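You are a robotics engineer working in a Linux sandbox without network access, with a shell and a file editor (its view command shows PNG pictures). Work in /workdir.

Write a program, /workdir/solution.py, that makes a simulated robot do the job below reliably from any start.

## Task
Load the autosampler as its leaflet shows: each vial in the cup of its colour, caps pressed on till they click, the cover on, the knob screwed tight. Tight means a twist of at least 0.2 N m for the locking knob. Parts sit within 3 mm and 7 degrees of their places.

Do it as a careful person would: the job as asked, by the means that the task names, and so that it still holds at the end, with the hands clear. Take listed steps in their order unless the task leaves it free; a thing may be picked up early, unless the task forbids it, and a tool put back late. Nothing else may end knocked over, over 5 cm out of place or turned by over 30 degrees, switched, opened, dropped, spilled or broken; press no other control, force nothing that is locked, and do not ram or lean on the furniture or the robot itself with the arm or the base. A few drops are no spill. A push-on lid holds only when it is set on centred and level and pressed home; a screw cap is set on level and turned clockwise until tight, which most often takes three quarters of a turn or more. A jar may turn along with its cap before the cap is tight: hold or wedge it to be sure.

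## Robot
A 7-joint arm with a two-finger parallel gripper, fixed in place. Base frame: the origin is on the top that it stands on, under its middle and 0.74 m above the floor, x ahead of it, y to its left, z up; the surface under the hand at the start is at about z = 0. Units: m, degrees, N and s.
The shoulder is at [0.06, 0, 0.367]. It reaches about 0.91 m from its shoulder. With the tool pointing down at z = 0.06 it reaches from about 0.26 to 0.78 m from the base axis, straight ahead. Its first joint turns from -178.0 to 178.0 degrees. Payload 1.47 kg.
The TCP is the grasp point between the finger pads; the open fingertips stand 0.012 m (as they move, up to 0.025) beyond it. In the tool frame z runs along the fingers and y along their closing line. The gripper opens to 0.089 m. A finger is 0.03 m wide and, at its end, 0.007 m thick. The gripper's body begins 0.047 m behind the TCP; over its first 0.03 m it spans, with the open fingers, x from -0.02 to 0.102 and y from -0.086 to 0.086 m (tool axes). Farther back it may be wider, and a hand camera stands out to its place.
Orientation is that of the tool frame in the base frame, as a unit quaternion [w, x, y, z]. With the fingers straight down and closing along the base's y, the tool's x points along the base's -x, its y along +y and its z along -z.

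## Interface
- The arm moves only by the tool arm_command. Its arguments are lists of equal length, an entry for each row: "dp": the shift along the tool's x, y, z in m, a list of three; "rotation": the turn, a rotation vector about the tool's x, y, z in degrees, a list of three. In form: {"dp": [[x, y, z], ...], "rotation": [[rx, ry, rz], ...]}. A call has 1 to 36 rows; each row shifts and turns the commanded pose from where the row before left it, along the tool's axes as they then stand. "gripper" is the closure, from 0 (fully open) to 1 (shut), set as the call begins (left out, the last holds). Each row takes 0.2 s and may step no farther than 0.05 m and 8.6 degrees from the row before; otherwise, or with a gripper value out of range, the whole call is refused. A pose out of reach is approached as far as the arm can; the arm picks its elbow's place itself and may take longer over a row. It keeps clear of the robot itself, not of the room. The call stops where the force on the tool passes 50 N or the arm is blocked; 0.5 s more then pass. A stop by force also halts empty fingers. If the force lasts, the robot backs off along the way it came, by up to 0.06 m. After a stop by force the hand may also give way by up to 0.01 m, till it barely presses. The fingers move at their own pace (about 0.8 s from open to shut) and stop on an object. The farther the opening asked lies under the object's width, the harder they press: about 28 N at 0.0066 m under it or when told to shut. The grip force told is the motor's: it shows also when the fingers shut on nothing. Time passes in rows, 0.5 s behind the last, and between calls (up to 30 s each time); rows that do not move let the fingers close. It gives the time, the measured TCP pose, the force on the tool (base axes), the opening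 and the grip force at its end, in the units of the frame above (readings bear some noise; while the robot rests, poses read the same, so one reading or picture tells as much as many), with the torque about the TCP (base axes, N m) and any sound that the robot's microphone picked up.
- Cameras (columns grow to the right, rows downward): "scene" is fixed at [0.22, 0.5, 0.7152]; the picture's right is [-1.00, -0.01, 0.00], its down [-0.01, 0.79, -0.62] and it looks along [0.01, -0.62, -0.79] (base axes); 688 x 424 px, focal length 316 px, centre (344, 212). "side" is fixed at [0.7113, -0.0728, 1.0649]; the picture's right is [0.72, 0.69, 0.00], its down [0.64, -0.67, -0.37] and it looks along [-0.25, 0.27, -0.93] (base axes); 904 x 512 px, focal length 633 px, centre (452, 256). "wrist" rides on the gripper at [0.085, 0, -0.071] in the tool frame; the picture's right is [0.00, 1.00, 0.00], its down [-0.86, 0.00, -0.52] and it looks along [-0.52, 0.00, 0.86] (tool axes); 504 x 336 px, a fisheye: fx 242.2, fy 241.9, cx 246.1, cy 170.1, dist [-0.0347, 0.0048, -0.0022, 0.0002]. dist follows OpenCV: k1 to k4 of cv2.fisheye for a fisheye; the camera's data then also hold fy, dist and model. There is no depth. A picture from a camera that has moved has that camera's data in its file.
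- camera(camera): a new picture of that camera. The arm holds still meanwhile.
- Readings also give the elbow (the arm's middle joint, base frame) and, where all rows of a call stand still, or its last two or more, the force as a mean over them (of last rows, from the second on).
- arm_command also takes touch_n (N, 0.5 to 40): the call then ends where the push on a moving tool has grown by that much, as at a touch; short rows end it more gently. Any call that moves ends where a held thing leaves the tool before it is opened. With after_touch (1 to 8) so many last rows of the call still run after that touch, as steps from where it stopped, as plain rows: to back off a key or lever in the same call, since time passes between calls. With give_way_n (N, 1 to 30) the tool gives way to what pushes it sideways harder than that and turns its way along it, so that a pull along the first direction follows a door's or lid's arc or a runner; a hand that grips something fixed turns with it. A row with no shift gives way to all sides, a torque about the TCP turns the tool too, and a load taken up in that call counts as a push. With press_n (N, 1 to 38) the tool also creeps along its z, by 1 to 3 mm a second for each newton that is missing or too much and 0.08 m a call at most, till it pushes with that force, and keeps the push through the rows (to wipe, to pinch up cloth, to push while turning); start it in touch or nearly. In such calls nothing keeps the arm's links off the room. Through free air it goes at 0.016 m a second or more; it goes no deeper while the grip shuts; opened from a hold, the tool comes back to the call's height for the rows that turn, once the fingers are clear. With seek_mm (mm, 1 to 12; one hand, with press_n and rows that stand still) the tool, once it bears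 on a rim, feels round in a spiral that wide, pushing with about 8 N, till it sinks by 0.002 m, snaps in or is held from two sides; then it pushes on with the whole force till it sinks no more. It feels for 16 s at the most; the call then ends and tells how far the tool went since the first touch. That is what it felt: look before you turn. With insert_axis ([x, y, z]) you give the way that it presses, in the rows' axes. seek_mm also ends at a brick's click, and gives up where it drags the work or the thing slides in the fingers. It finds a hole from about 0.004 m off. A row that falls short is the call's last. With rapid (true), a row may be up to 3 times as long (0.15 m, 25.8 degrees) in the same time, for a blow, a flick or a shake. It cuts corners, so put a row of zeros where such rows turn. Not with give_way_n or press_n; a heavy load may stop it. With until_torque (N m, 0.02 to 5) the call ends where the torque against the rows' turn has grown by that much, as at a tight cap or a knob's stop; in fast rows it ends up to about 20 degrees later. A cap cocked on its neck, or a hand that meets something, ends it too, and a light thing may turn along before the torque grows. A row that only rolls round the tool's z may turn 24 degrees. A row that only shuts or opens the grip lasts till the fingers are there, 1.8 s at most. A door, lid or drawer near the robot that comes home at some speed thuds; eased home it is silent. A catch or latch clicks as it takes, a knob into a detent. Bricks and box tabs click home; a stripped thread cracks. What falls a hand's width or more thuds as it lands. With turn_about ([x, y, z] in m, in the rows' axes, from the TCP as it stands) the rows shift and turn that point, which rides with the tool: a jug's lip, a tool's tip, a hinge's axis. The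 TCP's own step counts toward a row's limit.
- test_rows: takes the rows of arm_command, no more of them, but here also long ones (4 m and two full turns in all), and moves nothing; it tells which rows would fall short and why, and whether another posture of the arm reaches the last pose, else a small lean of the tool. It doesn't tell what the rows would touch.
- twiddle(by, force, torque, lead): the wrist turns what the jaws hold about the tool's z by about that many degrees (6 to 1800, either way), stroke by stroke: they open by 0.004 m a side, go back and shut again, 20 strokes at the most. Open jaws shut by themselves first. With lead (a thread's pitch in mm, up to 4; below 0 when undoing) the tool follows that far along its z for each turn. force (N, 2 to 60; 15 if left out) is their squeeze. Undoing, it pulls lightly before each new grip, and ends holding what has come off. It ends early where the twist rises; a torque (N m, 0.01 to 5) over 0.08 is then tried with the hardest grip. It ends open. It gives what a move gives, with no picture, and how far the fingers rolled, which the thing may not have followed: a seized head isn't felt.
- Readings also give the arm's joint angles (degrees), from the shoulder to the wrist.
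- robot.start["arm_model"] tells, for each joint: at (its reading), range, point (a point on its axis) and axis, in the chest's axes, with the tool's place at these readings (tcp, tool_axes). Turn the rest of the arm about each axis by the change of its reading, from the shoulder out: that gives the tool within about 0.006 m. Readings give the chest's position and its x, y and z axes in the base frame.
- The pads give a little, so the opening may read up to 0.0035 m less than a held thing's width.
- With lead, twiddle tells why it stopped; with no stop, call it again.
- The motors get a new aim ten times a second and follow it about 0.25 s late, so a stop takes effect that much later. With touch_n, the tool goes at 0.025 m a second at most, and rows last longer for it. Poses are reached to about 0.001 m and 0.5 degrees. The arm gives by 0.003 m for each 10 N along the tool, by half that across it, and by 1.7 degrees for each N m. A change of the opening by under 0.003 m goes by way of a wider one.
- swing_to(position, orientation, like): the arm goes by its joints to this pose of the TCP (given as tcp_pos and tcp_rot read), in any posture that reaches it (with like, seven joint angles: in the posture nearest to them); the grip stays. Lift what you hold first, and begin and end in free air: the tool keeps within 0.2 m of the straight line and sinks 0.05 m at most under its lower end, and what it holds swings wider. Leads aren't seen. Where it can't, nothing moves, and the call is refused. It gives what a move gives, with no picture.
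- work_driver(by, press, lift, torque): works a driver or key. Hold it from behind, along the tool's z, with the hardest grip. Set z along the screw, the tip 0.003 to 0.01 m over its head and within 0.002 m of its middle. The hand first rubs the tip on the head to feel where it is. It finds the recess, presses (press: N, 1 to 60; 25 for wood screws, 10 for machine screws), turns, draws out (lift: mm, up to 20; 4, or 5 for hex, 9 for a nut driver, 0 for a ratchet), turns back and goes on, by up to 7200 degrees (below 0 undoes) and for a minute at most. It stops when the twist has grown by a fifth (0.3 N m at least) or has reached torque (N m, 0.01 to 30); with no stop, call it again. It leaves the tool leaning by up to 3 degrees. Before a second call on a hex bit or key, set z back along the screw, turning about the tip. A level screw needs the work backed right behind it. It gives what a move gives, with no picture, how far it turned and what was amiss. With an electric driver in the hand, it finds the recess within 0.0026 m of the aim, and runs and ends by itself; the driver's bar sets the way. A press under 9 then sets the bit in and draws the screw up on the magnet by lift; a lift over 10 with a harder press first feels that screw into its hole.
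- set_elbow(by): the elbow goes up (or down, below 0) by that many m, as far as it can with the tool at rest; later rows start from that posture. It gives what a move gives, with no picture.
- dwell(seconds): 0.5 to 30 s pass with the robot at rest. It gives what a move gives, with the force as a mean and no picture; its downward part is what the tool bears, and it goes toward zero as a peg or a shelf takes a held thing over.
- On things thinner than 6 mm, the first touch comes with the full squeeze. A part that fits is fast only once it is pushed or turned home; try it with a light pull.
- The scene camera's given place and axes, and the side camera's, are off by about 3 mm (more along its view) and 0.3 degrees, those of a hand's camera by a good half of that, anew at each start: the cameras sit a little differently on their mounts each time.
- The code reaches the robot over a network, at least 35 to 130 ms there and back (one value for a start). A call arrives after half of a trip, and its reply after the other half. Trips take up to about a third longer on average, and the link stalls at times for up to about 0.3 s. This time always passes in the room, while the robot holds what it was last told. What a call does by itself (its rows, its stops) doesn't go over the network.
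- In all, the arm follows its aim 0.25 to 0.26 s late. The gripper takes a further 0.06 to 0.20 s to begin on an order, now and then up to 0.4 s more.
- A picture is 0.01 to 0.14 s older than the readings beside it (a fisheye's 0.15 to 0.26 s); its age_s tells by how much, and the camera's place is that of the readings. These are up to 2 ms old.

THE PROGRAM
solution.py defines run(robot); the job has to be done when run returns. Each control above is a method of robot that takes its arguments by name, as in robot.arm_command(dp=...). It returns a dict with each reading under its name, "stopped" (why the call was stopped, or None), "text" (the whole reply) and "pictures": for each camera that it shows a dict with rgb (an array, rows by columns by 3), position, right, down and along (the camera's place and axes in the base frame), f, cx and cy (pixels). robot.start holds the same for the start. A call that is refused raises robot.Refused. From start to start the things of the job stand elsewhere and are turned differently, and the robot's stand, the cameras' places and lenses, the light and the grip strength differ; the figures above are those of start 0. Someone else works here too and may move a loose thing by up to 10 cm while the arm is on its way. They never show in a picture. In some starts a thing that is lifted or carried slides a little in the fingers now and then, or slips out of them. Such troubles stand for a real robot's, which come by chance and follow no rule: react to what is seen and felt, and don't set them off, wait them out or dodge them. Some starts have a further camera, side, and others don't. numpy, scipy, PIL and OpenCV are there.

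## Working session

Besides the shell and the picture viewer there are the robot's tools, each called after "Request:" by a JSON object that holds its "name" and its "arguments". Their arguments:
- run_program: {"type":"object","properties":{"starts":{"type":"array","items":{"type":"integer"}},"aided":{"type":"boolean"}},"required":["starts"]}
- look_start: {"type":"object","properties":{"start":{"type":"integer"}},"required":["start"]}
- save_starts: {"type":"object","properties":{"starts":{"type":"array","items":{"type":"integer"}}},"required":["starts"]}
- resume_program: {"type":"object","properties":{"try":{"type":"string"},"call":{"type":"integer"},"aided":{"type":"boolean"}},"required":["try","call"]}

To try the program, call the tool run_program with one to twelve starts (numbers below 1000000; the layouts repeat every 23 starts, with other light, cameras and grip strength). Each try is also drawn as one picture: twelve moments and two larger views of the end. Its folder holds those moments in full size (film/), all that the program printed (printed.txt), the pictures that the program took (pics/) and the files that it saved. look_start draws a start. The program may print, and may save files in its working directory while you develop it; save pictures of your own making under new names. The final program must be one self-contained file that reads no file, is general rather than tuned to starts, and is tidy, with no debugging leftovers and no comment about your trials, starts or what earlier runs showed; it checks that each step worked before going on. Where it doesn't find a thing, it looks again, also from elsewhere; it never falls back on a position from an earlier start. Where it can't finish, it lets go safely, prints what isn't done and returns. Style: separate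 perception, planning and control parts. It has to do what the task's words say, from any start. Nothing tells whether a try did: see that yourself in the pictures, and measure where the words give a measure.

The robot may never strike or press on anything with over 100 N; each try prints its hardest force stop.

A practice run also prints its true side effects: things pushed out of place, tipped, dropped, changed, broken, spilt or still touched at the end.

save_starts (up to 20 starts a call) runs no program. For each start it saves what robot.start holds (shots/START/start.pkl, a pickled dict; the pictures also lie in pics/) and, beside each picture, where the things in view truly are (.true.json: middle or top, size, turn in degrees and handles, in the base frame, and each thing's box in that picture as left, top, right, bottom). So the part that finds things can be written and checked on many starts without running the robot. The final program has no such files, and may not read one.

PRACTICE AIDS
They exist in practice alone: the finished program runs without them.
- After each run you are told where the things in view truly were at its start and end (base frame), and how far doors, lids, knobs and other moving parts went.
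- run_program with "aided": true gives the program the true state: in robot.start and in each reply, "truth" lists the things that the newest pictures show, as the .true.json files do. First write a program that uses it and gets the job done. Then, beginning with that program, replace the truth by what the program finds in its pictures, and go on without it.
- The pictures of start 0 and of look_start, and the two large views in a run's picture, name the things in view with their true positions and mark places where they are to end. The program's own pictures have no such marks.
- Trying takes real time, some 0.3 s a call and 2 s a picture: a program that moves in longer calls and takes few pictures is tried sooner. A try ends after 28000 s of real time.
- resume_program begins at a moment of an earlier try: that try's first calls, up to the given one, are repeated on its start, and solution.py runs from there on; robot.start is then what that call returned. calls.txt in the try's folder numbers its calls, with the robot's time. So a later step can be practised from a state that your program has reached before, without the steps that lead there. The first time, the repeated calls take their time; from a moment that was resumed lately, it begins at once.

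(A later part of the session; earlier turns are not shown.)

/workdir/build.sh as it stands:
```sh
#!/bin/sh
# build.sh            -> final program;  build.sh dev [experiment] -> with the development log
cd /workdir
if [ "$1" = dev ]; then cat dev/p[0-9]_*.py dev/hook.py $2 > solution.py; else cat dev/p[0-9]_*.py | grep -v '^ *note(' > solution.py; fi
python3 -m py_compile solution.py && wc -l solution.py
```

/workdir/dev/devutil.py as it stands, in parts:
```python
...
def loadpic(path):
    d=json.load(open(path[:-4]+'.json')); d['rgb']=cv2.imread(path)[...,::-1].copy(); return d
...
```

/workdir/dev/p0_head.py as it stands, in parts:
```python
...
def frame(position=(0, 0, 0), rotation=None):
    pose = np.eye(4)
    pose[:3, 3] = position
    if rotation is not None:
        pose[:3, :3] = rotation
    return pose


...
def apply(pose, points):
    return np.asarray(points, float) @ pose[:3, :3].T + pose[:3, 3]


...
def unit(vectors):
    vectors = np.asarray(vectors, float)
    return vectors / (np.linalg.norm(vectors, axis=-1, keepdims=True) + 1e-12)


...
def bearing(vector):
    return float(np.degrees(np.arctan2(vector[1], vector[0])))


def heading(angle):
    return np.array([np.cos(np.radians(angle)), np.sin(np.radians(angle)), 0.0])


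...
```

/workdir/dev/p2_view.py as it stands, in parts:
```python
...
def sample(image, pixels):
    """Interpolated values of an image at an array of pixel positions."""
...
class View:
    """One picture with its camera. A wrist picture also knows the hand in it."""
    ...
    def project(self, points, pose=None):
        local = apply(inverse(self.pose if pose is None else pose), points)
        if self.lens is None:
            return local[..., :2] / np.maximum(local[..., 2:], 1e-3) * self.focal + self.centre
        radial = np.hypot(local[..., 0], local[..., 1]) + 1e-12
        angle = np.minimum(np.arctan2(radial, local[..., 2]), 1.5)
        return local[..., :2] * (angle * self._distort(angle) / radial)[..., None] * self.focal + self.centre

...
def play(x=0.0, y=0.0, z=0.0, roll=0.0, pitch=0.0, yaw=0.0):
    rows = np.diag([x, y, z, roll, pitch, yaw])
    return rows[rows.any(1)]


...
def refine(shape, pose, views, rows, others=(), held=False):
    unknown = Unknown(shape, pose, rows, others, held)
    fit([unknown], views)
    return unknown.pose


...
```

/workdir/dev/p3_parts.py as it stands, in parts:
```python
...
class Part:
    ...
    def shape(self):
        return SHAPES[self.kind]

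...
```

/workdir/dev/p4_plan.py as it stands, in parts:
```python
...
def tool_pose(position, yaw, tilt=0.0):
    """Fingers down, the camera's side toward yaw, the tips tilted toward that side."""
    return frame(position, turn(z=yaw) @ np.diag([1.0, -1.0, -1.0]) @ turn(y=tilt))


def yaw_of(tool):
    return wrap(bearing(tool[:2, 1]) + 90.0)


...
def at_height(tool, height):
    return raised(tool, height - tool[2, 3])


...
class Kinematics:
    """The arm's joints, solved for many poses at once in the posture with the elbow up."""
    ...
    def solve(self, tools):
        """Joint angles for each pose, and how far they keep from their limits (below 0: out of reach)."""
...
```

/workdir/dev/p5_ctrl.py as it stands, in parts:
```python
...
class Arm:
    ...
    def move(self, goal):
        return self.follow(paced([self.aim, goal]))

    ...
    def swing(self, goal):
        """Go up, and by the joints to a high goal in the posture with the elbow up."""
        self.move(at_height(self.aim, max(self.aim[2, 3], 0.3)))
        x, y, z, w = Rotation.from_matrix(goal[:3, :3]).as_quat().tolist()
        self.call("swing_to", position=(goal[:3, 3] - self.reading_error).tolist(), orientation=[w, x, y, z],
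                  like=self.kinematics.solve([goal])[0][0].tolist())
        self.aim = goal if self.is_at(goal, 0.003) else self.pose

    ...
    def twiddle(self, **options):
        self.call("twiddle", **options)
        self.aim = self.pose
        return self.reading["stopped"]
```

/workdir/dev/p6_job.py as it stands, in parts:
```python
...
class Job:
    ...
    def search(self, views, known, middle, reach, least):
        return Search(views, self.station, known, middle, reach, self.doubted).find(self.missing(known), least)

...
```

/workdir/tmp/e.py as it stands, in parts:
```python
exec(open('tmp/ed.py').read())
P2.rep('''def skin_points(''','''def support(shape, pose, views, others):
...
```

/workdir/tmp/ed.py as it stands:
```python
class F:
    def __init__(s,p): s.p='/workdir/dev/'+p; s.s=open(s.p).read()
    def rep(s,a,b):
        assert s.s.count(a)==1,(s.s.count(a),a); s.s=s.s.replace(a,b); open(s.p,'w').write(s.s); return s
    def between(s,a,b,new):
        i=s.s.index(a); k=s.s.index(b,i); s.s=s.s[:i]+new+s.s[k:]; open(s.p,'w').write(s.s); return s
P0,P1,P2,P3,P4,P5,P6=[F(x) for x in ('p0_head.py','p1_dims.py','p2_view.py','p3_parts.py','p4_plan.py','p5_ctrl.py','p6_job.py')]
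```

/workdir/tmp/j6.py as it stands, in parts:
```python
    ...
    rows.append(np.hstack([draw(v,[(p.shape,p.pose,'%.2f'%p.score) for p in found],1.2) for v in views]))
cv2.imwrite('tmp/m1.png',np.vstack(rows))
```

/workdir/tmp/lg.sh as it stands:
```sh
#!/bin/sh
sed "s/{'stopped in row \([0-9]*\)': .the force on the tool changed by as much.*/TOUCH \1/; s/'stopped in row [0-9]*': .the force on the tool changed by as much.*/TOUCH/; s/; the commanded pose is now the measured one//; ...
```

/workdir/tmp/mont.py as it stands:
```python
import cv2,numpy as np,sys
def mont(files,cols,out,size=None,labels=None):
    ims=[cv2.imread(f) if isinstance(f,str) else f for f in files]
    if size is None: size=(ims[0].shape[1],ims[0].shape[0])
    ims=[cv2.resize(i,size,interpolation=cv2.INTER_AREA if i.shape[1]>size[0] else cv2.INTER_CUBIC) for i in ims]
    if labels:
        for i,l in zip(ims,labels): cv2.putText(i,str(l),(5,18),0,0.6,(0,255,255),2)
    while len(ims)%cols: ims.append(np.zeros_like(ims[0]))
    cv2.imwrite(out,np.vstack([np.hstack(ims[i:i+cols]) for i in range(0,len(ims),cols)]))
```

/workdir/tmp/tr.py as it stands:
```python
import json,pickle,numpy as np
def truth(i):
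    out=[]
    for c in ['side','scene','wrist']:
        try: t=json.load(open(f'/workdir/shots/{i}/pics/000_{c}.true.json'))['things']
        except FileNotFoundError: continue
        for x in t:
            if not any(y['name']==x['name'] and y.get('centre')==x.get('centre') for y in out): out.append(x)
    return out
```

```bash
cd /workdir && sh build.sh && cat tmp/d3.py | head -50; cat > tmp/k1.py <<'E'
exec(open('/workdir/dev/devutil.py').read())
st=pickle.load(open('shots/0/start.pkl','rb')); K=Kinematics(st); print(np.degrees(K.limits).round(0).T)
for r in (0.24,0.263,0.28,0.30,0.33):
  for t in (0,-7.5,-15,-22.5,-30):
    T=[tool_pose((r,0,z),0,t) for z in (0.034,0.065,0.105,0.145,0.185)]
    a,m=K.solve(T); print(r,t,'q4',a[:,3].round(0),'q2',a[:,1].round(0),'m',m.round(0))
E
OMP_NUM_THREADS=1 python3 tmp/k1.py; grep -h "touch_n': 4.0" runs/03*/log.txt runs/02[4-9]*/log.txt | python3 -c "
import sys,re,numpy as np
R=set()
for l in sys.stdin:
    m=re.search(r'-> \[([^\]]*)\] r(\S+) t(\S+)',l); p=np.array(m.group(1).split(),float); r=np.hypot(p[0]-60,p[1])
    if r<235: R.add((int(round(r/3)*3),int(round(np.degrees(np.arctan2(p[1],p[0]-60))/5)*5),int(round(p[2]/5)*5),int(round(float(m.group(2))/5)*5),round(float(m.group(3))/7.5)*7.5))
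for x in sorted(R): print(x)
"
```

```text
1911 solution.py
exec(open('/workdir/dev/devutil.py').read())
import multiprocessing as mp
R=pickle.load(open('tmp/scene.pkl','rb'))
class Rb: pass
def job(i):
    rb=Rb(); rb.start=pickle.load(open(f'shots/{i}/start.pkl','rb'))
    j=Job.__new__(Job); j.arm=Arm(rb); j.station,_,P=R[i]; j.loose=[Part(*p) for p in P]; j.fitted={}; j.grip=None
    for p in j.loose:
        if p.kind=='cover': p.pose=frame(p.pose[:3,3],j.station[:3,:3])
    return j
def route(j,a,b,gap,part=None,held=None):
    body=hand_points(round(gap,3))[::3]
    if part is not None: body=np.concatenate([body,apply(held,shape_points(part.shape))])
    return plan_route(j.arm.kinematics,j.surroundings(),a,b,body)
def sim_slot(j,slot,part,cur,out,verbose=False):
    K=j.arm.kinematics
    for n in range(8):
        plan=plan_grasp(K,j.surroundings(),part,j.seat(slot))
        r=level_distance(part.middle,SHOULDER)
        if plan is None: out.append(f'NOGRASP {part} r{r:.2f} lean{part.lean:.0f}'); j.loose.remove(part); return cur,False
        tool,lean=plan
        g,c=best_gap(j.surroundings(),tool,part)
        if cur is not None and route(j,cur,backed_off(tool,HOVER),g) is None: out.append(f'NOPATH to {part}')
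        if verbose or abs(tilt_of(tool))>29 or c<0.005 or (not part.colour and (lean is not None or abs(tilt_of(tool))>1)): out.append(f'{part} r{r:.2f} l{part.lean:.0f} t{tilt_of(tool):.0f} c{c*1e3:.0f} {lean}')
        j.loose.remove(part); held=inverse(tool)@part.pose; w=grip_width(part,tool)
        if part.colour and part.lean!=90: held=held@frame(rotation=turn(z=bearing(held[1,:3])-90.0))
        if lean is None: break
        grip=Grip(part,held,w)
        for spot in free_spots(j.station,j.parts(),part,0.65 if lean else 0.47):
            t=plan_set_down(K,j.surroundings(),grip,spot,lean)
            if t is not None and route(j,tool,raised(t,0.025),w,part,held): break
        else: out.append(f'NOSPOT {part}'); return cur,False
        pose=t@held; part.pose=pose; drop=part.middle[2]
        part.pose=resting(part.shape,on_floor(j.station,part.middle),lean,bearing(pose[:3,2 if lean==90 else 0])); j.loose.append(part); cur=raised(t,0.045)
        if drop-part.middle[2]>0.002: out.append('drop%.0f'%((drop-part.middle[2])*1e3))
    else: out.append(f'LOOP {part}'); j.loose.remove(part); return cur,False
    rise=ENTRY[slot.kind]-HOME[slot.kind]+0.008
    tools=[j.seat(slot)@frame(rotation=turn(z=y))@inverse(held) for y in (EVERY_YAW if part.colour else [0])]
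    rel=plan_release(K,j.surroundings(),w,[[t,raised(t,rise)] for t in tools])
    if rel is None: out.append(f'NOREL {slot}'); return cur,False
    if route(j,tool,raised(rel,rise),w,part,held) is None: out.append(f'NOPATH with {part}')
    return raised(rel,0.045),True
def one(i):
    j=job(i); out=[]; t=time.time(); cur=None
    for slot in SLOTS:
        part=min((p for p in j.loose if p.label==slot.label),key=lambda p:level_distance(p.middle,j.station[:3,3]))
        cur,ok=sim_slot(j,slot,part,cur,out)
        part.pose=j.seat(slot); j.fitted[slot]=part
    print(i,'%.0fs'%(time.time()-t),'R%.2f'%level_distance(j.station[:3,3],SHOULDER),'; '.join(out),flush=True)
if __name__=='__main__':
[[-175. -116. -175.   -3. -175.  -95. -175.]
 [ 175.  118.  175.  181.  175.  178.  175.]]
0.24 0 q4 [181. 181. 181. 181. 181.] q2 [ 18.  -0. -27. -47. -58.] m [ 0. -1. -1. -1. -1.]
0.24 -7.5 q4 [176. 179. 180. 180. 177.] q2 [ 14.  -0. -18. -34. -45.] m [5. 2. 1. 1. 4.]
0.24 -15 q4 [171. 173. 174. 173. 171.] q2 [ 14.   2. -12. -25. -34.] m [10.  8.  7.  8. 10.]
0.24 -22.5 q4 [165. 166. 167. 167. 165.] q2 [ 16.   6.  -6. -16. -25.] m [16. 15. 14. 14. 16.]
0.24 -30 q4 [158. 160. 161. 161. 159.] q2 [ 20.  11.   1.  -8. -16.] m [23. 21. 20. 20. 22.]
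0.263 0 q4 [177. 180. 181. 181. 179.] q2 [ 17.   2. -17. -35. -47.] m [ 4.  1. -1. -1.  2.]
0.263 -7.5 q4 [172. 175. 176. 175. 173.] q2 [ 14.   2. -13. -27. -37.] m [9. 6. 5. 6. 8.]
0.263 -15 q4 [167. 169. 170. 169. 167.] q2 [ 15.   5.  -8. -19. -28.] m [14. 12. 11. 12. 14.]
0.263 -22.5 q4 [161. 162. 163. 162. 161.] q2 [ 17.   9.  -2. -11. -19.] m [20. 19. 18. 19. 20.]
0.263 -30 q4 [154. 156. 156. 156. 155.] q2 [ 21.  14.   4.  -4. -11.] m [27. 25. 25. 25. 26.]
0.28 0 q4 [174. 177. 179. 179. 176.] q2 [ 17.   4. -13. -29. -40.] m [7. 4. 2. 2. 5.]
0.28 -7.5 q4 [170. 172. 173. 172. 170.] q2 [ 15.   4. -10. -22. -32.] m [11.  9.  8.  9. 11.]
0.28 -15 q4 [164. 165. 166. 166. 164.] q2 [ 16.   7.  -5. -15. -23.] m [17. 16. 15. 15. 17.]
0.28 -22.5 q4 [157. 159. 160. 159. 157.] q2 [ 19.  11.   1.  -8. -16.] m [24. 22. 21. 22. 24.]
0.28 -30 q4 [151. 152. 153. 153. 151.] q2 [23. 16.  7. -1. -8.] m [30. 29. 28. 28. 30.]
0.3 0 q4 [171. 173. 175. 175. 173.] q2 [ 17.   6.  -9. -23. -34.] m [10.  8.  6.  6.  8.]
0.3 -7.5 q4 [166. 168. 169. 168. 166.] q2 [ 16.   6.  -6. -17. -26.] m [15. 13. 12. 13. 15.]
0.3 -15 q4 [160. 162. 162. 162. 160.] q2 [ 17.   9.  -2. -11. -19.] m [21. 19. 19. 19. 21.]
0.3 -22.5 q4 [154. 155. 156. 155. 154.] q2 [ 20.  13.   4.  -5. -12.] m [27. 26. 25. 26. 27.]
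0.3 -30 q4 [147. 148. 149. 149. 147.] q2 [24. 18. 10.  2. -5.] m [34. 33. 32. 32. 34.]
0.33 0 q4 [166. 168. 169. 169. 167.] q2 [ 18.   9.  -4. -16. -25.] m [15. 13. 12. 12. 14.]
0.33 -7.5 q4 [161. 162. 163. 163. 161.] q2 [ 18.  10.  -1. -11. -19.] m [20. 19. 18. 18. 20.]
0.33 -15 q4 [154. 156. 156. 156. 154.] q2 [ 20.  12.   3.  -5. -13.] m [27. 25. 25. 25. 27.]
0.33 -22.5 q4 [148. 149. 150. 149. 148.] q2 [23. 16.  8.  1. -6.] m [33. 32. 31. 32. 33.]
0.33 -30 q4 [141. 142. 143. 143. 141.] q2 [27. 21. 13.  7.  1.] m [40. 39. 38. 38. 40.]
(129, 20, 35, 0, -22.5)
(132, -20, 35, -5, -22.5)
(141, -45, 30, 45, -22.5)
(141, -20, 35, -5, -22.5)
(141, -20, 35, 0, -22.5)
(141, -20, 40, 0, -22.5)
(144, -45, 30, 45, -22.5)
(147, -10, 30, 30, -22.5)
(147, 25, 35, 5, -22.5)
(147, 30, 30, 0, -22.5)
(156, 20, 30, 0, -15.0)
(159, 20, 30, 0, -15.0)
(162, -75, 30, -15, -15.0)
(174, 5, 30, 0, -15.0)
(174, 10, 30, 5, -15.0)
(177, -85, 30, 5, -15.0)
(177, -85, 35, 5, -15.0)
(177, -75, 30, -5, -15.0)
(177, -75, 30, 0, -15.0)
(177, -15, 35, 0, -15.0)
(177, 0, 30, 5, -15.0)
(177, 10, 30, 5, -15.0)
(186, -95, 30, 5, -15.0)
(186, -80, 30, 5, -15.0)
(186, -40, 30, 0, -15.0)
(186, -40, 30, 5, -15.0)
(186, 60, 30, -60, -37.5)
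(192, -35, 35, 5, -15.0)
(195, -25, 30, 5, -15.0)
(198, -25, 30, 5, -15.0)
(198, -10, 35, 0, -15.0)
(198, 0, 30, 0, -15.0)
(201, -65, 30, -50, -22.5)
(201, 0, 30, 0, -15.0)
(201, 5, 50, -5, -7.5)
(201, 10, 35, -5, -7.5)
(204, -5, 35, -10, -7.5)
(204, -5, 35, -5, -7.5)
(204, 10, 35, -5, -7.5)
(204, 40, 30, -5, -7.5)
(210, -90, 30, 0, -7.5)
(210, -35, 30, 0, -7.5)
(210, -10, 35, 30, -15.0)
(210, 10, 30, -5, -7.5)
(213, -45, 30, 0, -7.5)
(213, 50, 35, -35, -7.5)
(219, -25, 25, 0, 0.0)
(222, -25, 25, 0, 0.0)
(231, -60, 25, -60, 0.0)
(231, 80, 30, 10, -22.5)
(234, -60, 25, -60, 0.0)
(234, 20, 30, 0, 0.0)
```

```bash
cd /workdir && cat > solution.py <<'E'
import numpy as np
from scipy.spatial.transform import Rotation
def show(tag, r):
    print(tag, np.round(r['tcp_pos'], 4), 'q', r['joint angles'], 'elbow', r['elbow'], 'F', r['ft_force'], r['stopped'])
def up(r, d):
    w, x, y, z = r['tcp_rot']
    return (Rotation.from_quat([x, y, z, w]).as_matrix().T @ np.array([0, 0, d])).tolist()
def lift(robot, r, steps, tag, **k):
    r = robot.arm_command(dp=[up(r, s) for s in steps], rotation=[[0, 0, 0]] * len(steps), **k); show(tag, r); return r
def run(robot):
    r = robot.start
    paced = [0.004, 0.0052, 0.0068, 0.0088, 0.0114, 0.0148, 0.019, 0.025, 0.03, 0.03, 0.02, 0.01, 0, 0]
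    for k in range(4):
        r = lift(robot, r, paced, 'paced')
        if not r['stopped']: break
    for k in range(5):
        r = lift(robot, r, [(0.11 - r['tcp_pos'][2]) / 8] * 8 + [0, 0], 'down')
        r = lift(robot, r, [(0.036 - r['tcp_pos'][2]) / 16] * 16, 'lower', touch_n=4.0)
        r = lift(robot, r, [0.004, 0.005, 0.006, 0.007, 0.009, 0.011, 0.013, 0.014, 0.013, 0.012, 0, 0] if k % 2 == 0 else [0.004, 0.0045, 0.005, 0.0055, 0.006, 0.006, 0.006, 0.006, 0.006, 0.006, 0.006, 0.006, 0, 0], 'up')
        for _ in range(3):
            if r['stopped']: r = lift(robot, r, paced, 'again')
E
```

```text
(no output)
```

Request:
{"name": "resume_program", "arguments": {"try": "033_start311", "call": 223}}

```text
start 311: the program ran to its end; ended at 545 s after 16 calls; force stops 0; side effects: as cap3 is still touched; picture: runs/035_start311/film.png
truly, at the start (base frame, m): vial carousel middle [0.693, 0.136, 0.039], turned 49.0 degrees; blank vial middle [0.457, 0.092, 0.032], turned 47.0 degrees; standard vial middle [0.382, 0.287, 0.026], turned -69.0 degrees; autosampler vial middle [0.313, 0.191, 0.026], turned -20.0 degrees; autosampler vial middle [0.55, 0.116, 0.032], turned -20.0 degrees; autosampler vial middle [0.438, 0.13, 0.032], turned -22.0 degrees; autosampler vial middle [0.576, 0.245, 0.032], turned -58.0 degrees; autosampler vial middle [0.371, 0.2, 0.026], turned -64.0 degrees; standard vial middle [0.554, 0.394, 0.026], turned -21.0 degrees; carousel cover middle [0.392, -0.173, 0.015], turned -135.0 degrees; snap cap middle [0.321, -0.287, 0.012], turned -10.0 degrees; snap cap middle [0.388, 0.093, 0.012], turned 115.0 degrees; snap cap middle [0.363, 0.055, 0.012], turned -68.0 degrees; snap cap middle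 [0.267, -0.018, 0.012], turned 148.0 degrees; snap cap middle [0.325, -0.379, 0.006], turned 28.0 degrees; snap cap middle [0.273, 0.133, 0.006], turned -117.0 degrees
truly, at the end (base frame, m): vial carousel middle [0.513, -0.018, 0.081], turned -134.0 degrees; blank vial middle [0.47, 0.024, 0.082], turned 87.0 degrees; standard vial middle [0.453, -0.018, 0.082], turned -113.0 degrees; autosampler vial middle [0.472, -0.061, 0.082], turned -50.0 degrees; autosampler vial middle [0.514, -0.078, 0.082], turned -63.0 degrees; autosampler vial middle [0.557, -0.059, 0.082], turned -52.0 degrees; autosampler vial middle [0.574, -0.016, 0.082], turned -87.0 degrees; autosampler vial middle [0.555, 0.026, 0.082], turned -86.0 degrees; standard vial middle [0.512, 0.043, 0.082], turned -5.0 degrees; carousel cover middle [0.392, -0.173, 0.015], turned -135.0 degrees; snap cap middle [0.47, 0.024, 0.106], turned 127.0 degrees; snap cap middle [0.453, -0.018, 0.106], turned 64.0 degrees; snap cap middle [0.472, -0.061, 0.106], turned -67.0 degrees; snap cap middle [0.268, -0.018, 0.109], turned 147.0 degrees; snap cap middle [0.325, -0.379, 0.006], turned 28.0 degrees; snap cap middle [0.273, 0.133, 0.006], turned -117.0 degrees
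paced [ 0.2639 -0.0172  0.2493] q [-28.3, -49.2, 23.1, 165.4, 17.5, 70.1, -13.7] elbow [-0.0968, 0.1084, 0.594] F [0.8, -0.7, 0.8] None
down [ 0.2648 -0.017   0.1105] q [-31.5, -16.3, 34.1, 174.9, 21.9, 28.0, -11.9] elbow [0.0393, 0.0461, 0.6611] F [0.3, -0.4, -0.1] None
lower [ 0.2642 -0.0174  0.0357] q [-24.0, 15.2, 5.4, 169.4, -45.2, 4.1, 34.1] elbow [0.1777, -0.0459, 0.6372] F [0.8, -0.3, -0.2] None
up [ 0.2643 -0.0179  0.1305] q [-29.9, -23.8, 32.6, 174.6, 23.5, 35.7, -13.3] elbow [0.0083, 0.0644, 0.6533] F [0.6, 0.9, 0.7] None
down [ 0.2638 -0.0174  0.1094] q [-31.7, -16.2, 34.4, 175.0, 22.2, 27.7, -12.0] elbow [0.0409, 0.0428, 0.6589] F [0.3, -0.9, 0.2] None
lower [ 0.2645 -0.0177  0.0372] q [-22.6, 14.5, 5.0, 170.0, -40.9, 4.0, 30.8] elbow [0.1735, -0.0416, 0.6382] F [-0.5, -0.1, -0.4] None
up [ 0.2637 -0.0174  0.103 ] q [-35.3, -14.0, 38.3, 174.9, 23.3, 25.5, -12.8] elbow [0.0548, 0.0493, 0.6623] F [-0.8, -0.2, 0.5] None
down [ 0.2644 -0.0177  0.1106] q [-36.2, -17.3, 40.0, 174.7, 26.0, 28.8, -14.7] elbow [0.0395, 0.0548, 0.6576] F [0.4, 0.0, 0.0] None
lower [ 0.2643 -0.0174  0.0368] q [-27.3, 15.0, 7.9, 169.2, -47.7, 4.9, 35.9] elbow [0.1729, -0.0526, 0.6392] F [0.2, 0.2, -0.3] None
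up [ 0.2644 -0.0175  0.1301] q [-33.1, -24.5, 36.8, 174.4, 26.6, 36.3, -15.3] elbow [0.0078, 0.071, 0.6515] F [-0.6, 0.0, -0.4] None
down [ 0.264  -0.0176  0.1108] q [-35.1, -17.3, 38.6, 174.8, 25.2, 28.8, -14.2] elbow [0.0396, 0.0529, 0.6593] F [-1.0, -0.3, -0.1] None
lower [ 0.2634 -0.0171  0.0364] q [-25.5, 15.0, 6.4, 169.4, -46.9, 4.4, 35.2] elbow [0.1771, -0.0494, 0.6339] F [0.1, -0.8, 0.0] None
up [ 0.2641 -0.0172  0.1034] q [-35.5, -14.1, 38.5, 174.9, 23.4, 25.7, -12.9] elbow [0.0537, 0.0497, 0.6609] F [-0.2, 0.3, -0.2] None
down [ 0.2638 -0.0172  0.1091] q [-34.4, -16.5, 37.8, 174.9, 24.4, 28.0, -13.5] elbow [0.041, 0.0538, 0.6616] F [-0.2, -0.5, 0.1] None
lower [ 0.2637 -0.018   0.037 ] q [-25.1, 14.8, 6.3, 169.5, -45.3, 4.4, 33.9] elbow [0.1757, -0.0481, 0.6367] F [0.2, 0.1, -1.1] None
up [ 0.2635 -0.0173  0.1305] q [-31.3, -24.5, 34.6, 174.7, 25.2, 36.2, -14.3] elbow [0.0036, 0.0679, 0.6538] F [0.4, 1.3, -0.2] None
```

```bash
cd /workdir && python3 - <<'E'
exec(open('tmp/ed.py').read())
P5.rep('''        self.move(at_height(self.aim, max(self.aim[2, 3], 0.3)))
        x, y, z, w''','''        for _ in range(3):
            if "blocked" not in (self.move(at_height(self.aim, max(self.aim[2, 3], 0.3))) or ""):
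                break
        x, y, z, w''')
E
sh tmp/lg.sh runs/033_start311 250 | tail -9; cat > solution.py <<'E'
import numpy as np
from scipy.spatial.transform import Rotation
def yaw(r):
    w, x, y, z = r['tcp_rot']; m = Rotation.from_quat([x, y, z, w]).as_matrix()
    return np.degrees(np.arctan2(m[1, 0], m[0, 0]))
def run(robot):
    r = robot.start
    d = (r['tcp_pos'][2] - 0.1635) / 12
    r = robot.arm_command(dp=[[0, 0, d]] * 12 + [[0, 0, 0]] * 2, rotation=[[0, 0, 0]] * 14)
    r = robot.arm_command(dp=[[0, 0, 0]] * 4, rotation=[[0, 0, 0]] * 4, gripper=1.0); y0 = yaw(r)
    print(r['tcp_pos'], r['finger_gap'], r['grip_force'], r['wrist_torque'])
    for sign, n in ((1, 10), (-1, 26)):
        for k in range(n):
            r = robot.arm_command(dp=[[0, 0, 0]] * 3, rotation=[[0, 0, sign * 0.5]] + [[0, 0, 0]] * 2)
            print(sign, 'yaw %.2f' % (yaw(r) - y0), 'Tz', r['wrist_torque'][2], 'gap', r['finger_gap'], r.get('heard') or '')
E
```

```text
 #350 819.7 twidd n0 {'by': 1800, 'torque': 0.3, 'lead': 1.25} -> [511.4 -17.4 164.6] r-158 t0.6 F [-0. -0.1 0. ] g44.3/0 q3=-20 {'stops so far': 2, 'fingers rolled': 1060.0, 'strokes': 7}
 #351 820.9 n3 -> [511.4 -17.4 164.6] r-158 t0.6 F [ 0. -0. -0.4] g44.3/0 q3=-20 {'stops so far': 2}
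 #352 881.7 twidd n0 {'by': 1800, 'torque': 0.3, 'lead': 1.25} -> [511.6 -17.3 162.5] r161 t0.7 F [ 0.3 -0.2 -0.2] g44.3/0 q3=-59 {'stops so far': 2, 'fingers rolled': 940.0, 'strokes': 6}
 #353 882.9 n3 -> [511.7 -17.2 163.4] r161 t0.7 F [-0.2 0.2 0.3] g44.3/0 q3=-59 {'stops so far': 2}
 #354 907.2 twidd n0 {'by': 1800, 'torque': 0.3, 'lead': 1.25} -> [511.7 -17.9 162.4] r-136 t0.7 F [ 0. -0.1 0. ] g44.3/0 q3=-45 {'stops so far': 2, 'fingers rolled': 141.0, 'strokes': 3, 'stopped': 'the twist at the wrist rose to the torque asked fo
 #355 909.8 n10 -> [511.3 -18.2 212.6] r-136 t0.7 F [-0.1 -0.3 -0.2] g44.3/0 q3=-50 {'stops so far': 2}
 #356 picture 100 rerr [-0.8 0.5 0.1] pose-aim [-0. -0. 0.2]
seated orange knob was [511.4 -17.1 132. ] d [0.4 0. 0. ] rot [0. 0. 0.] score 0.80
 #357 912.3 n9 -> [511.8 -18.5 252.5] r-136 t0.7 F [0.1 0.2 0.1] g44.3/0 q3=-51 {'stops so far': 2}
```

Request:
{"name": "resume_program", "arguments": {"try": "033_start311", "call": 357}}

```text
start 311: the program ran to its end; ended at 961 s after 38 calls; force stops 0; side effects: as knob is still touched; picture: runs/036_start311/film.png
truly, at the start (base frame, m): vial carousel middle [0.693, 0.136, 0.039], turned 49.0 degrees; blank vial middle [0.457, 0.092, 0.032], turned 47.0 degrees; standard vial middle [0.382, 0.287, 0.026], turned -69.0 degrees; autosampler vial middle [0.313, 0.191, 0.026], turned -20.0 degrees; autosampler vial middle [0.55, 0.116, 0.032], turned -20.0 degrees; autosampler vial middle [0.438, 0.13, 0.032], turned -22.0 degrees; autosampler vial middle [0.576, 0.245, 0.032], turned -58.0 degrees; autosampler vial middle [0.371, 0.2, 0.026], turned -64.0 degrees; standard vial middle [0.554, 0.394, 0.026], turned -21.0 degrees; carousel cover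 middle [0.392, -0.173, 0.015], turned -135.0 degrees; snap cap middle [0.321, -0.287, 0.012], turned -10.0 degrees; snap cap middle [0.388, 0.093, 0.012], turned 115.0 degrees; snap cap middle [0.363, 0.055, 0.012], turned -68.0 degrees; snap cap middle [0.267, -0.018, 0.012], turned 148.0 degrees; snap cap middle [0.325, -0.379, 0.006], turned 28.0 degrees; snap cap middle [0.273, 0.133, 0.006], turned -117.0 degrees
truly, at the end (base frame, m): vial carousel middle [0.513, -0.018, 0.081], turned -134.0 degrees; blank vial middle [0.47, 0.024, 0.082], turned 87.0 degrees; standard vial middle [0.453, -0.019, 0.082], turned -113.0 degrees; autosampler vial middle [0.472, -0.062, 0.082], turned -50.0 degrees; autosampler vial middle [0.514, -0.078, 0.082], turned -63.0 degrees; autosampler vial middle [0.556, -0.06, 0.082], turned -51.0 degrees; autosampler vial middle [0.573, -0.017, 0.082], turned -86.0 degrees; autosampler vial middle [0.555, 0.025, 0.082], turned -86.0 degrees; standard vial middle [0.512, 0.042, 0.082], turned -5.0 degrees; carousel cover middle [0.512, -0.017, 0.123], turned -135.0 degrees; snap cap middle [0.47, 0.024, 0.106], turned 127.0 degrees; snap cap middle [0.453, -0.019, 0.106], turned 64.0 degrees; snap cap middle [0.472, -0.062, 0.106], turned -67.0 degrees; snap cap middle [0.514, -0.078, 0.106], turned 148.0 degrees; snap cap middle [0.555, 0.025, 0.106], turned 88.0 degrees; snap cap middle [0.556, -0.06, 0.106], turned -153.0 degrees
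[0.5118, -0.019, 0.1639] 0.0297 27.6 [0.02, -0.11, 0.08]
1 yaw -0.21 Tz 0.11 gap 0.0297 
1 yaw -0.47 Tz 0.11 gap 0.0297 
1 yaw -0.83 Tz 0.24 gap 0.0297 
1 yaw -1.60 Tz 0.19 gap 0.0297 
1 yaw -1.96 Tz 0.29 gap 0.0297 
1 yaw -2.64 Tz 0.21 gap 0.0297 
1 yaw -2.79 Tz 0.12 gap 0.0297 
1 yaw -3.51 Tz 0.22 gap 0.0297 
1 yaw -3.88 Tz 0.17 gap 0.0297 
1 yaw -4.49 Tz 0.2 gap 0.0297 
-1 yaw -4.49 Tz 0.02 gap 0.0297 
-1 yaw -4.35 Tz -0.17 gap 0.0297 
-1 yaw -3.52 Tz -0.15 gap 0.0297 
-1 yaw -3.26 Tz -0.09 gap 0.0297 
-1 yaw -2.90 Tz -0.23 gap 0.0297 
-1 yaw -2.17 Tz -0.17 gap 0.0297 
-1 yaw -1.81 Tz -0.21 gap 0.0297 
-1 yaw -1.09 Tz -0.09 gap 0.0297 
-1 yaw -0.72 Tz -0.17 gap 0.0297 
-1 yaw -0.36 Tz -0.23 gap 0.0297 
-1 yaw 0.04 Tz -0.18 gap 0.0297 
-1 yaw 0.98 Tz -0.1 gap 0.0297 
-1 yaw 1.23 Tz -0.13 gap 0.0297 
-1 yaw 1.64 Tz -0.23 gap 0.0297 
-1 yaw 2.57 Tz -0.21 gap 0.0297 
-1 yaw 2.83 Tz -0.16 gap 0.0297 
-1 yaw 3.23 Tz -0.06 gap 0.0297 
-1 yaw 3.85 Tz -0.1 gap 0.0297 
-1 yaw 4.36 Tz -0.16 gap 0.0297 
-1 yaw 4.83 Tz -0.15 gap 0.0297 
-1 yaw 5.34 Tz -0.11 gap 0.0297 
-1 yaw 5.70 Tz -0.11 gap 0.0297 
-1 yaw 6.32 Tz -0.11 gap 0.0297 
-1 yaw 6.83 Tz -0.17 gap 0.0297 
-1 yaw 7.34 Tz -0.16 gap 0.0297 
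-1 yaw 7.70 Tz -0.08 gap 0.0297
```

```bash
cd /workdir && sh build.sh && grep -n -A6 "def swing" solution.py && ls runs | tail -5 && for d in $(grep -l "range(14)" runs/*/solution.py); do echo $d; D=$(dirname $d); ls $D; grep -v '^  #' $D/log.txt | tail -20 | cut -c1-200; done; grep -h twidd runs/00*/log.txt runs/01[0-4]*/log.txt 2>/dev/null | cut -c1-330 | head -20
```

```text
1913 solution.py
1477:    def swing(self, goal):
1478-        """Go up, and by the joints to a high goal in the posture with the elbow up."""
1479-        for _ in range(3):
1480-            if "blocked" not in (self.move(at_height(self.aim, max(self.aim[2, 3], 0.3))) or ""):
1481-                break
1482-        x, y, z, w = Rotation.from_matrix(goal[:3, :3]).as_quat().tolist()
1483-        self.call("swing_to", position=(goal[:3, 3] - self.reading_error).tolist(), orientation=[w, x, y, z],
033_start313
033_start314
034_start311
035_start311
036_start311
runs/017_start0/solution.py
calls.txt
film
film.png
log.txt
pics
printed.txt
solution.py
views.jsonl
[-0.07, 0.0, 0.27] -50.4239283465362
[0.08, -0.07, 0.26] -54.08850393297877
[0.1, -0.03, 0.26] -58.13201161289696
[-0.21, 0.12, 0.17] -62.3510127775217
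[-0.17, 0.06, 0.16] -66.55371457337341
[-0.19, 0.11, 0.27] -70.40619084444742
[-0.2, 0.18, 0.34] -74.29735026707974
[-0.01, 0.01, 0.39] -78.10461625214585
[0.09, -0.16, 0.2] -82.24311813046555
[0.08, -0.12, 0.22] -86.42171460753883
[0.1, -0.11, 0.14] -90.34508710118985
[0.08, -0.09, 0.14] -94.47656450698597
[-0.06, 0.11, 0.14] -98.38613838473026
[0.07, -0.27, 0.12] -102.57354095090557
runs/022_start0/solution.py
calls.txt
err.npy
film
film.png
log.txt
pics
printed.txt
solution.py
```

```bash
cd /workdir && cat > solution.py <<'E'
import numpy as np, cv2
from scipy.spatial.transform import Rotation
Z = [[0, 0, 0]]
def yaw(r):
    w, x, y, z = r['tcp_rot']; m = Rotation.from_quat([x, y, z, w]).as_matrix()
    return np.degrees(np.arctan2(m[1, 0], m[0, 0]))
def run(robot):
    r = robot.start
    d = (r['tcp_pos'][2] - 0.1635) / 12
    r = robot.arm_command(dp=[[0, 0, d]] * 12 + Z * 2, rotation=Z * 14); y0 = yaw(r)
    robot.camera(camera='wrist')
    for limit in (0.2, 0.25, 0.3, 0.35, 0.4):
        r = robot.arm_command(dp=Z * 4, rotation=Z * 4, gripper=1.0); a, t0 = yaw(r), r['wrist_torque'][2]
        r = robot.arm_command(dp=Z * 12, rotation=[[0, 0, -0.25]] * 12, until_torque=limit)
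        print('undo, limit', limit, 'Tz before', t0, 'after', r['wrist_torque'][2], 'turned %.2f' % (yaw(r) - a), '|', r['stopped'])
        r = robot.arm_command(dp=Z * 4, rotation=Z * 4, gripper=0.5)
        r = robot.arm_command(dp=Z * 3, rotation=[[0, 0, float(yaw(r) - y0)]] + Z * 2)
        robot.camera(camera='wrist')
    for limit in (0.2, 0.3, 0.35, 0.4, 0.45):
        r = robot.twiddle(by=120, torque=limit, lead=1.25)
        print('twiddle', limit, r.get('fingers rolled'), r.get('strokes'), r['stopped'], r.get('heard'))
        robot.camera(camera='wrist')
E
```

```text
(no output)
```

Request:
{"name": "resume_program", "arguments": {"try": "033_start311", "call": 357}}

```text
start 311: the program ran to its end; ended at 1033 s after 37 calls; force stops 0; side effects: none; picture: runs/037_start311/film.png
truly, at the start (base frame, m): vial carousel middle [0.693, 0.136, 0.039], turned 49.0 degrees; blank vial middle [0.457, 0.092, 0.032], turned 47.0 degrees; standard vial middle [0.382, 0.287, 0.026], turned -69.0 degrees; autosampler vial middle [0.313, 0.191, 0.026], turned -20.0 degrees; autosampler vial middle [0.55, 0.116, 0.032], turned -20.0 degrees; autosampler vial middle [0.438, 0.13, 0.032], turned -22.0 degrees; autosampler vial middle [0.576, 0.245, 0.032], turned -58.0 degrees; autosampler vial middle [0.371, 0.2, 0.026], turned -64.0 degrees; standard vial middle [0.554, 0.394, 0.026], turned -21.0 degrees; carousel cover middle [0.392, -0.173, 0.015], turned -135.0 degrees; snap cap middle [0.321, -0.287, 0.012], turned -10.0 degrees; snap cap middle [0.388, 0.093, 0.012], turned 115.0 degrees; snap cap middle [0.363, 0.055, 0.012], turned -68.0 degrees; snap cap middle [0.267, -0.018, 0.012], turned 148.0 degrees; snap cap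 middle [0.325, -0.379, 0.006], turned 28.0 degrees; snap cap middle [0.273, 0.133, 0.006], turned -117.0 degrees
truly, at the end (base frame, m): vial carousel middle [0.513, -0.018, 0.081], turned -134.0 degrees; blank vial middle [0.47, 0.024, 0.082], turned 87.0 degrees; standard vial middle [0.453, -0.018, 0.082], turned -113.0 degrees; autosampler vial middle [0.472, -0.062, 0.082], turned -50.0 degrees; autosampler vial middle [0.514, -0.078, 0.082], turned -63.0 degrees; autosampler vial middle [0.557, -0.06, 0.082], turned -51.0 degrees; autosampler vial middle [0.555, 0.025, 0.082], turned -86.0 degrees; standard vial middle [0.512, 0.042, 0.082], turned -5.0 degrees; carousel cover middle [0.512, -0.017, 0.123], turned -135.0 degrees; snap cap middle [0.47, 0.024, 0.106], turned 127.0 degrees; snap cap middle [0.453, -0.018, 0.106], turned 64.0 degrees; snap cap middle [0.472, -0.062, 0.106], turned -67.0 degrees; snap cap middle [0.514, -0.078, 0.106], turned 148.0 degrees; snap cap middle [0.555, 0.025, 0.106], turned 88.0 degrees; snap cap middle [0.557, -0.06, 0.106], turned -153.0 degrees; snap cap middle [0.573, -0.017, 0.106], turned -63.0 degrees
undo, limit 0.2 Tz before 0.01 after -0.05 turned 0.25 | stopped in row 3: the torque grew by the amount asked; the commanded pose is now the measured one
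undo, limit 0.25 Tz before -0.11 after -0.2 turned 2.94 | None
undo, limit 0.3 Tz before 0.0 after -0.18 turned 2.36 | None
undo, limit 0.35 Tz before -0.01 after -0.13 turned 2.83 | None
undo, limit 0.4 Tz before 0.01 after -0.13 turned 2.72 | None
twiddle 0.2 11.0 2 the twist at the wrist rose to the torque asked for None
twiddle 0.3 1.0 2 the twist at the wrist rose to the torque asked for None
twiddle 0.35 1.0 2 the twist at the wrist rose to the torque asked for None
twiddle 0.4 53.0 3 the twist at the wrist rose to the torque asked for None
twiddle 0.45 120.0 2 None None
```

```bash
cd /workdir && sh build.sh && ls runs | tail -1 && ls runs/037_start311/pics | tail -30
```

```text
1913 solution.py
037_start311
407_wrist.json
407_wrist.png
412_wrist.json
412_wrist.png
417_wrist.json
417_wrist.png
422_wrist.json
422_wrist.png
427_wrist.json
427_wrist.png
432_wrist.json
432_wrist.png
435_wrist.json
435_wrist.png
437_wrist.json
437_wrist.png
439_wrist.json
439_wrist.png
441_wrist.json
441_wrist.png
444_wrist.json
444_wrist.png
```

```bash
cd /workdir && cat > tmp/k2.py <<'E'
exec(open('/workdir/dev/devutil.py').read())
f=sorted(glob.glob('runs/037_start311/pics/*wrist.png'))[-11:]
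V=[View(loadpic(x),0.044,np.array(json.loads(open('runs/033_start311/views.jsonl').readlines()[-1])['mount'])) for x in f]
rows=[];crops=[]
for x,v in zip(f,V):
    p=refine(KNOB,frame([0.5117,-0.0172,0.132]),[v],play(0.001,0.001,0.001),held=True)
    a=np.arange(0,360,0.25); z=np.linspace(0.003,0.018,16)
    pts=np.array([[0.0147*heading(t)+h*UP for t in a] for h in z]); w=apply(p,pts)
    facing=(unit(v.eye-w[8])*unit(pts[8]*(1,1,0))).sum(1)>0.2
    im=sample(v.rgb,v.project(w))*facing[None,:,None]
    im=np.roll(im,720-int(4*(bearing(V[0].eye-p[:3,3])%360)),1)[:,360:1080]
    rows.append(np.repeat(im,3,0)); print(x[-13:-10],p[:3,3],yaw_of(v.tool))
    c=v.project(apply(p,0.01*UP)).astype(int); crops.append(cv2.resize(v.rgb[c[1]-45:c[1]+45,c[0]-45:c[0]+45],None,fx=2.65,fy=2.65,interpolation=cv2.INTER_CUBIC))
A=np.vstack(rows); A=cv2.resize(A,(crops[0].shape[1]*6,A.shape[0]))
cv2.imwrite('tmp/m1.png',np.clip(np.vstack([np.hstack(crops[:6]),A*1.5]),0,255)[...,::-1].astype(np.uint8))
E
OMP_NUM_THREADS=1 python3 tmp/k2.py
```

```text
407 [ 0.5113 -0.0175  0.1325] -138.72122636269205
412 [ 0.5111 -0.0173  0.1323] -138.87844727094273
417 [ 0.5111 -0.0173  0.1324] -138.7024659756571
422 [ 0.5112 -0.0174  0.1323] -138.48444743217186
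427 [ 0.5112 -0.0173  0.1322] -138.424096599192
432 [ 0.5111 -0.0174  0.1322] -138.16644328819075
435 [ 0.5114 -0.0176  0.1324] -153.68799829777635
437 [ 0.5113 -0.0173  0.1324] -158.97761626259017
439 [ 0.5111 -0.0174  0.1325] -162.45073439268873
441 [ 0.5111 -0.0177  0.1326] -117.72491825614259
444 [ 0.5112 -0.0171  0.1326] -177.37381351495503
```

View /workdir/tmp/m1.png

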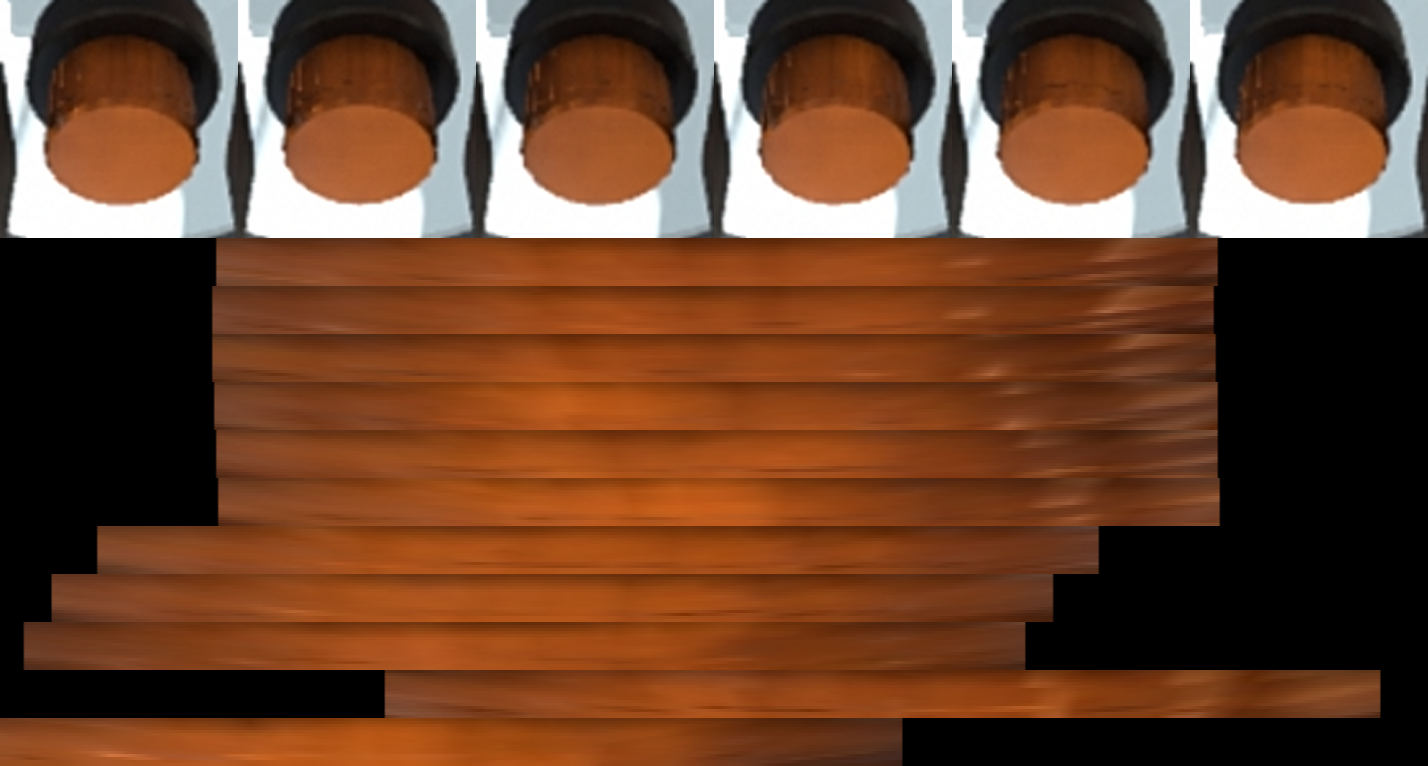

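```bash
cd /workdir && cat > tmp/knob_curve.py <<'E'
import numpy as np, cv2
from scipy.spatial.transform import Rotation
Z = [[0, 0, 0]]
def yaw(r):
    w, x, y, z = r['tcp_rot']; m = Rotation.from_quat([x, y, z, w]).as_matrix()
    return np.degrees(np.arctan2(m[1, 0], m[0, 0]))
def curve(robot, r):
    d = (r['tcp_pos'][2] - 0.1635) / 12
    r = robot.arm_command(dp=[[0, 0, d]] * 12 + Z * 2, rotation=Z * 14); y0 = yaw(r)
    cw = lambda r: -((yaw(r) - y0 + 180) % 360 - 180)
    robot.camera(camera='wrist')
    r = robot.arm_command(dp=Z * 4, rotation=Z * 4, gripper=1.0)
    print('grip', r['grip_force'], r['finger_gap'], r['wrist_torque'])
    out = []
    for k in range(12):
        r = robot.arm_command(dp=Z * 5, rotation=[[0, 0, -0.8]] * 5); out.append('%.0f:%.2f' % (cw(r), r['wrist_torque'][2]))
    print('undo', ' '.join(out))
    for want in (0.1, 0.15, 0.2, 0.25, 0.3, 0.35):
        for k in range(6):
            t = max(r['wrist_torque'][2], -0.1)
            r = robot.arm_command(dp=Z * 30, rotation=[[0, 0, 0.4]] * 30, until_torque=max(want - t, 0.03))
            print('  want', want, 'from %.2f' % t, 'at %.1f' % cw(r), 'rest', r['wrist_torque'], 'TRIP' if r['stopped'] else '')
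            if r['stopped'] or cw(r) > 45: break
        if cw(r) > 45: break
    r = robot.arm_command(dp=Z * 4, rotation=Z * 4, gripper=0.5)
    r = robot.arm_command(dp=Z * 10, rotation=[[0, 0, float(-cw(r) / 8)]] * 8 + Z * 2)
    robot.camera(camera='wrist')
def run(robot):
    curve(robot, robot.start)
E
cp tmp/knob_curve.py solution.py
```

```text
(no output)
```

Request:
{"name": "resume_program", "arguments": {"try": "033_start311", "call": 357}}

```text
start 311: the program ran to its end; ended at 992 s after 27 calls; force stops 0; side effects: none; picture: runs/038_start311/film.png
truly, at the start (base frame, m): vial carousel middle [0.693, 0.136, 0.039], turned 49.0 degrees; blank vial middle [0.457, 0.092, 0.032], turned 47.0 degrees; standard vial middle [0.382, 0.287, 0.026], turned -69.0 degrees; autosampler vial middle [0.313, 0.191, 0.026], turned -20.0 degrees; autosampler vial middle [0.55, 0.116, 0.032], turned -20.0 degrees; autosampler vial middle [0.438, 0.13, 0.032], turned -22.0 degrees; autosampler vial middle [0.576, 0.245, 0.032], turned -58.0 degrees; autosampler vial middle [0.371, 0.2, 0.026], turned -64.0 degrees; standard vial middle [0.554, 0.394, 0.026], turned -21.0 degrees; carousel cover middle [0.392, -0.173, 0.015], turned -135.0 degrees; snap cap middle [0.321, -0.287, 0.012], turned -10.0 degrees; snap cap middle [0.388, 0.093, 0.012], turned 115.0 degrees; snap cap middle [0.363, 0.055, 0.012], turned -68.0 degrees; snap cap middle [0.267, -0.018, 0.012], turned 148.0 degrees; snap cap middle [0.325, -0.379, 0.006], turned 28.0 degrees; snap cap middle [0.273, 0.133, 0.006], turned -117.0 degrees
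truly, at the end (base frame, m): vial carousel middle [0.513, -0.018, 0.081], turned -134.0 degrees; blank vial middle [0.47, 0.024, 0.082], turned 87.0 degrees; standard vial middle [0.453, -0.018, 0.082], turned -113.0 degrees; autosampler vial middle [0.471, -0.061, 0.082], turned -50.0 degrees; autosampler vial middle [0.514, -0.078, 0.082], turned -63.0 degrees; autosampler vial middle [0.556, -0.06, 0.082], turned -51.0 degrees; autosampler vial middle [0.573, -0.017, 0.082], turned -87.0 degrees; standard vial middle [0.512, 0.042, 0.082], turned -5.0 degrees; carousel cover middle [0.512, -0.017, 0.123], turned -135.0 degrees; snap cap middle [0.47, 0.024, 0.106], turned 127.0 degrees; snap cap middle [0.453, -0.018, 0.106], turned 64.0 degrees; snap cap middle [0.471, -0.061, 0.106], turned -68.0 degrees; snap cap middle [0.514, -0.078, 0.106], turned 148.0 degrees; snap cap middle [0.555, 0.025, 0.106], turned 88.0 degrees; snap cap middle [0.556, -0.06, 0.106], turned -154.0 degrees; snap cap middle [0.573, -0.017, 0.106], turned -63.0 degrees
grip 28.4 0.0294 [0.0, 0.03, 0.01]
undo -4:-0.17 -8:-0.12 -12:-0.09 -16:-0.07 -20:-0.09 -24:-0.04 -28:-0.02 -32:-0.06 -36:-0.02 -40:-0.05 -44:-0.02 -48:-0.05
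  want 0.1 from -0.05 at -36.1 rest [0.02, 0.08, 0.01] 
  want 0.1 from 0.01 at -24.3 rest [-0.19, -0.18, 0.03] 
  want 0.1 from 0.03 at -15.5 rest [-0.07, 0.05, 0.08] TRIP
  want 0.15 from 0.08 at -15.1 rest [0.03, -0.06, -0.08] TRIP
  want 0.2 from -0.08 at -3.7 rest [0.08, 0.1, 0.2] 
  want 0.2 from 0.20 at -3.4 rest [0.14, 0.07, -0.04] TRIP
  want 0.25 from -0.04 at 4.0 rest [0.07, 0.07, -0.21] TRIP
  want 0.3 from -0.10 at 11.5 rest [0.01, -0.05, 0.04] TRIP
  want 0.35 from 0.04 at 11.8 rest [0.05, -0.01, -0.16] TRIP
```

```bash
cd /workdir && sh build.sh
```

```text
1913 solution.py
```

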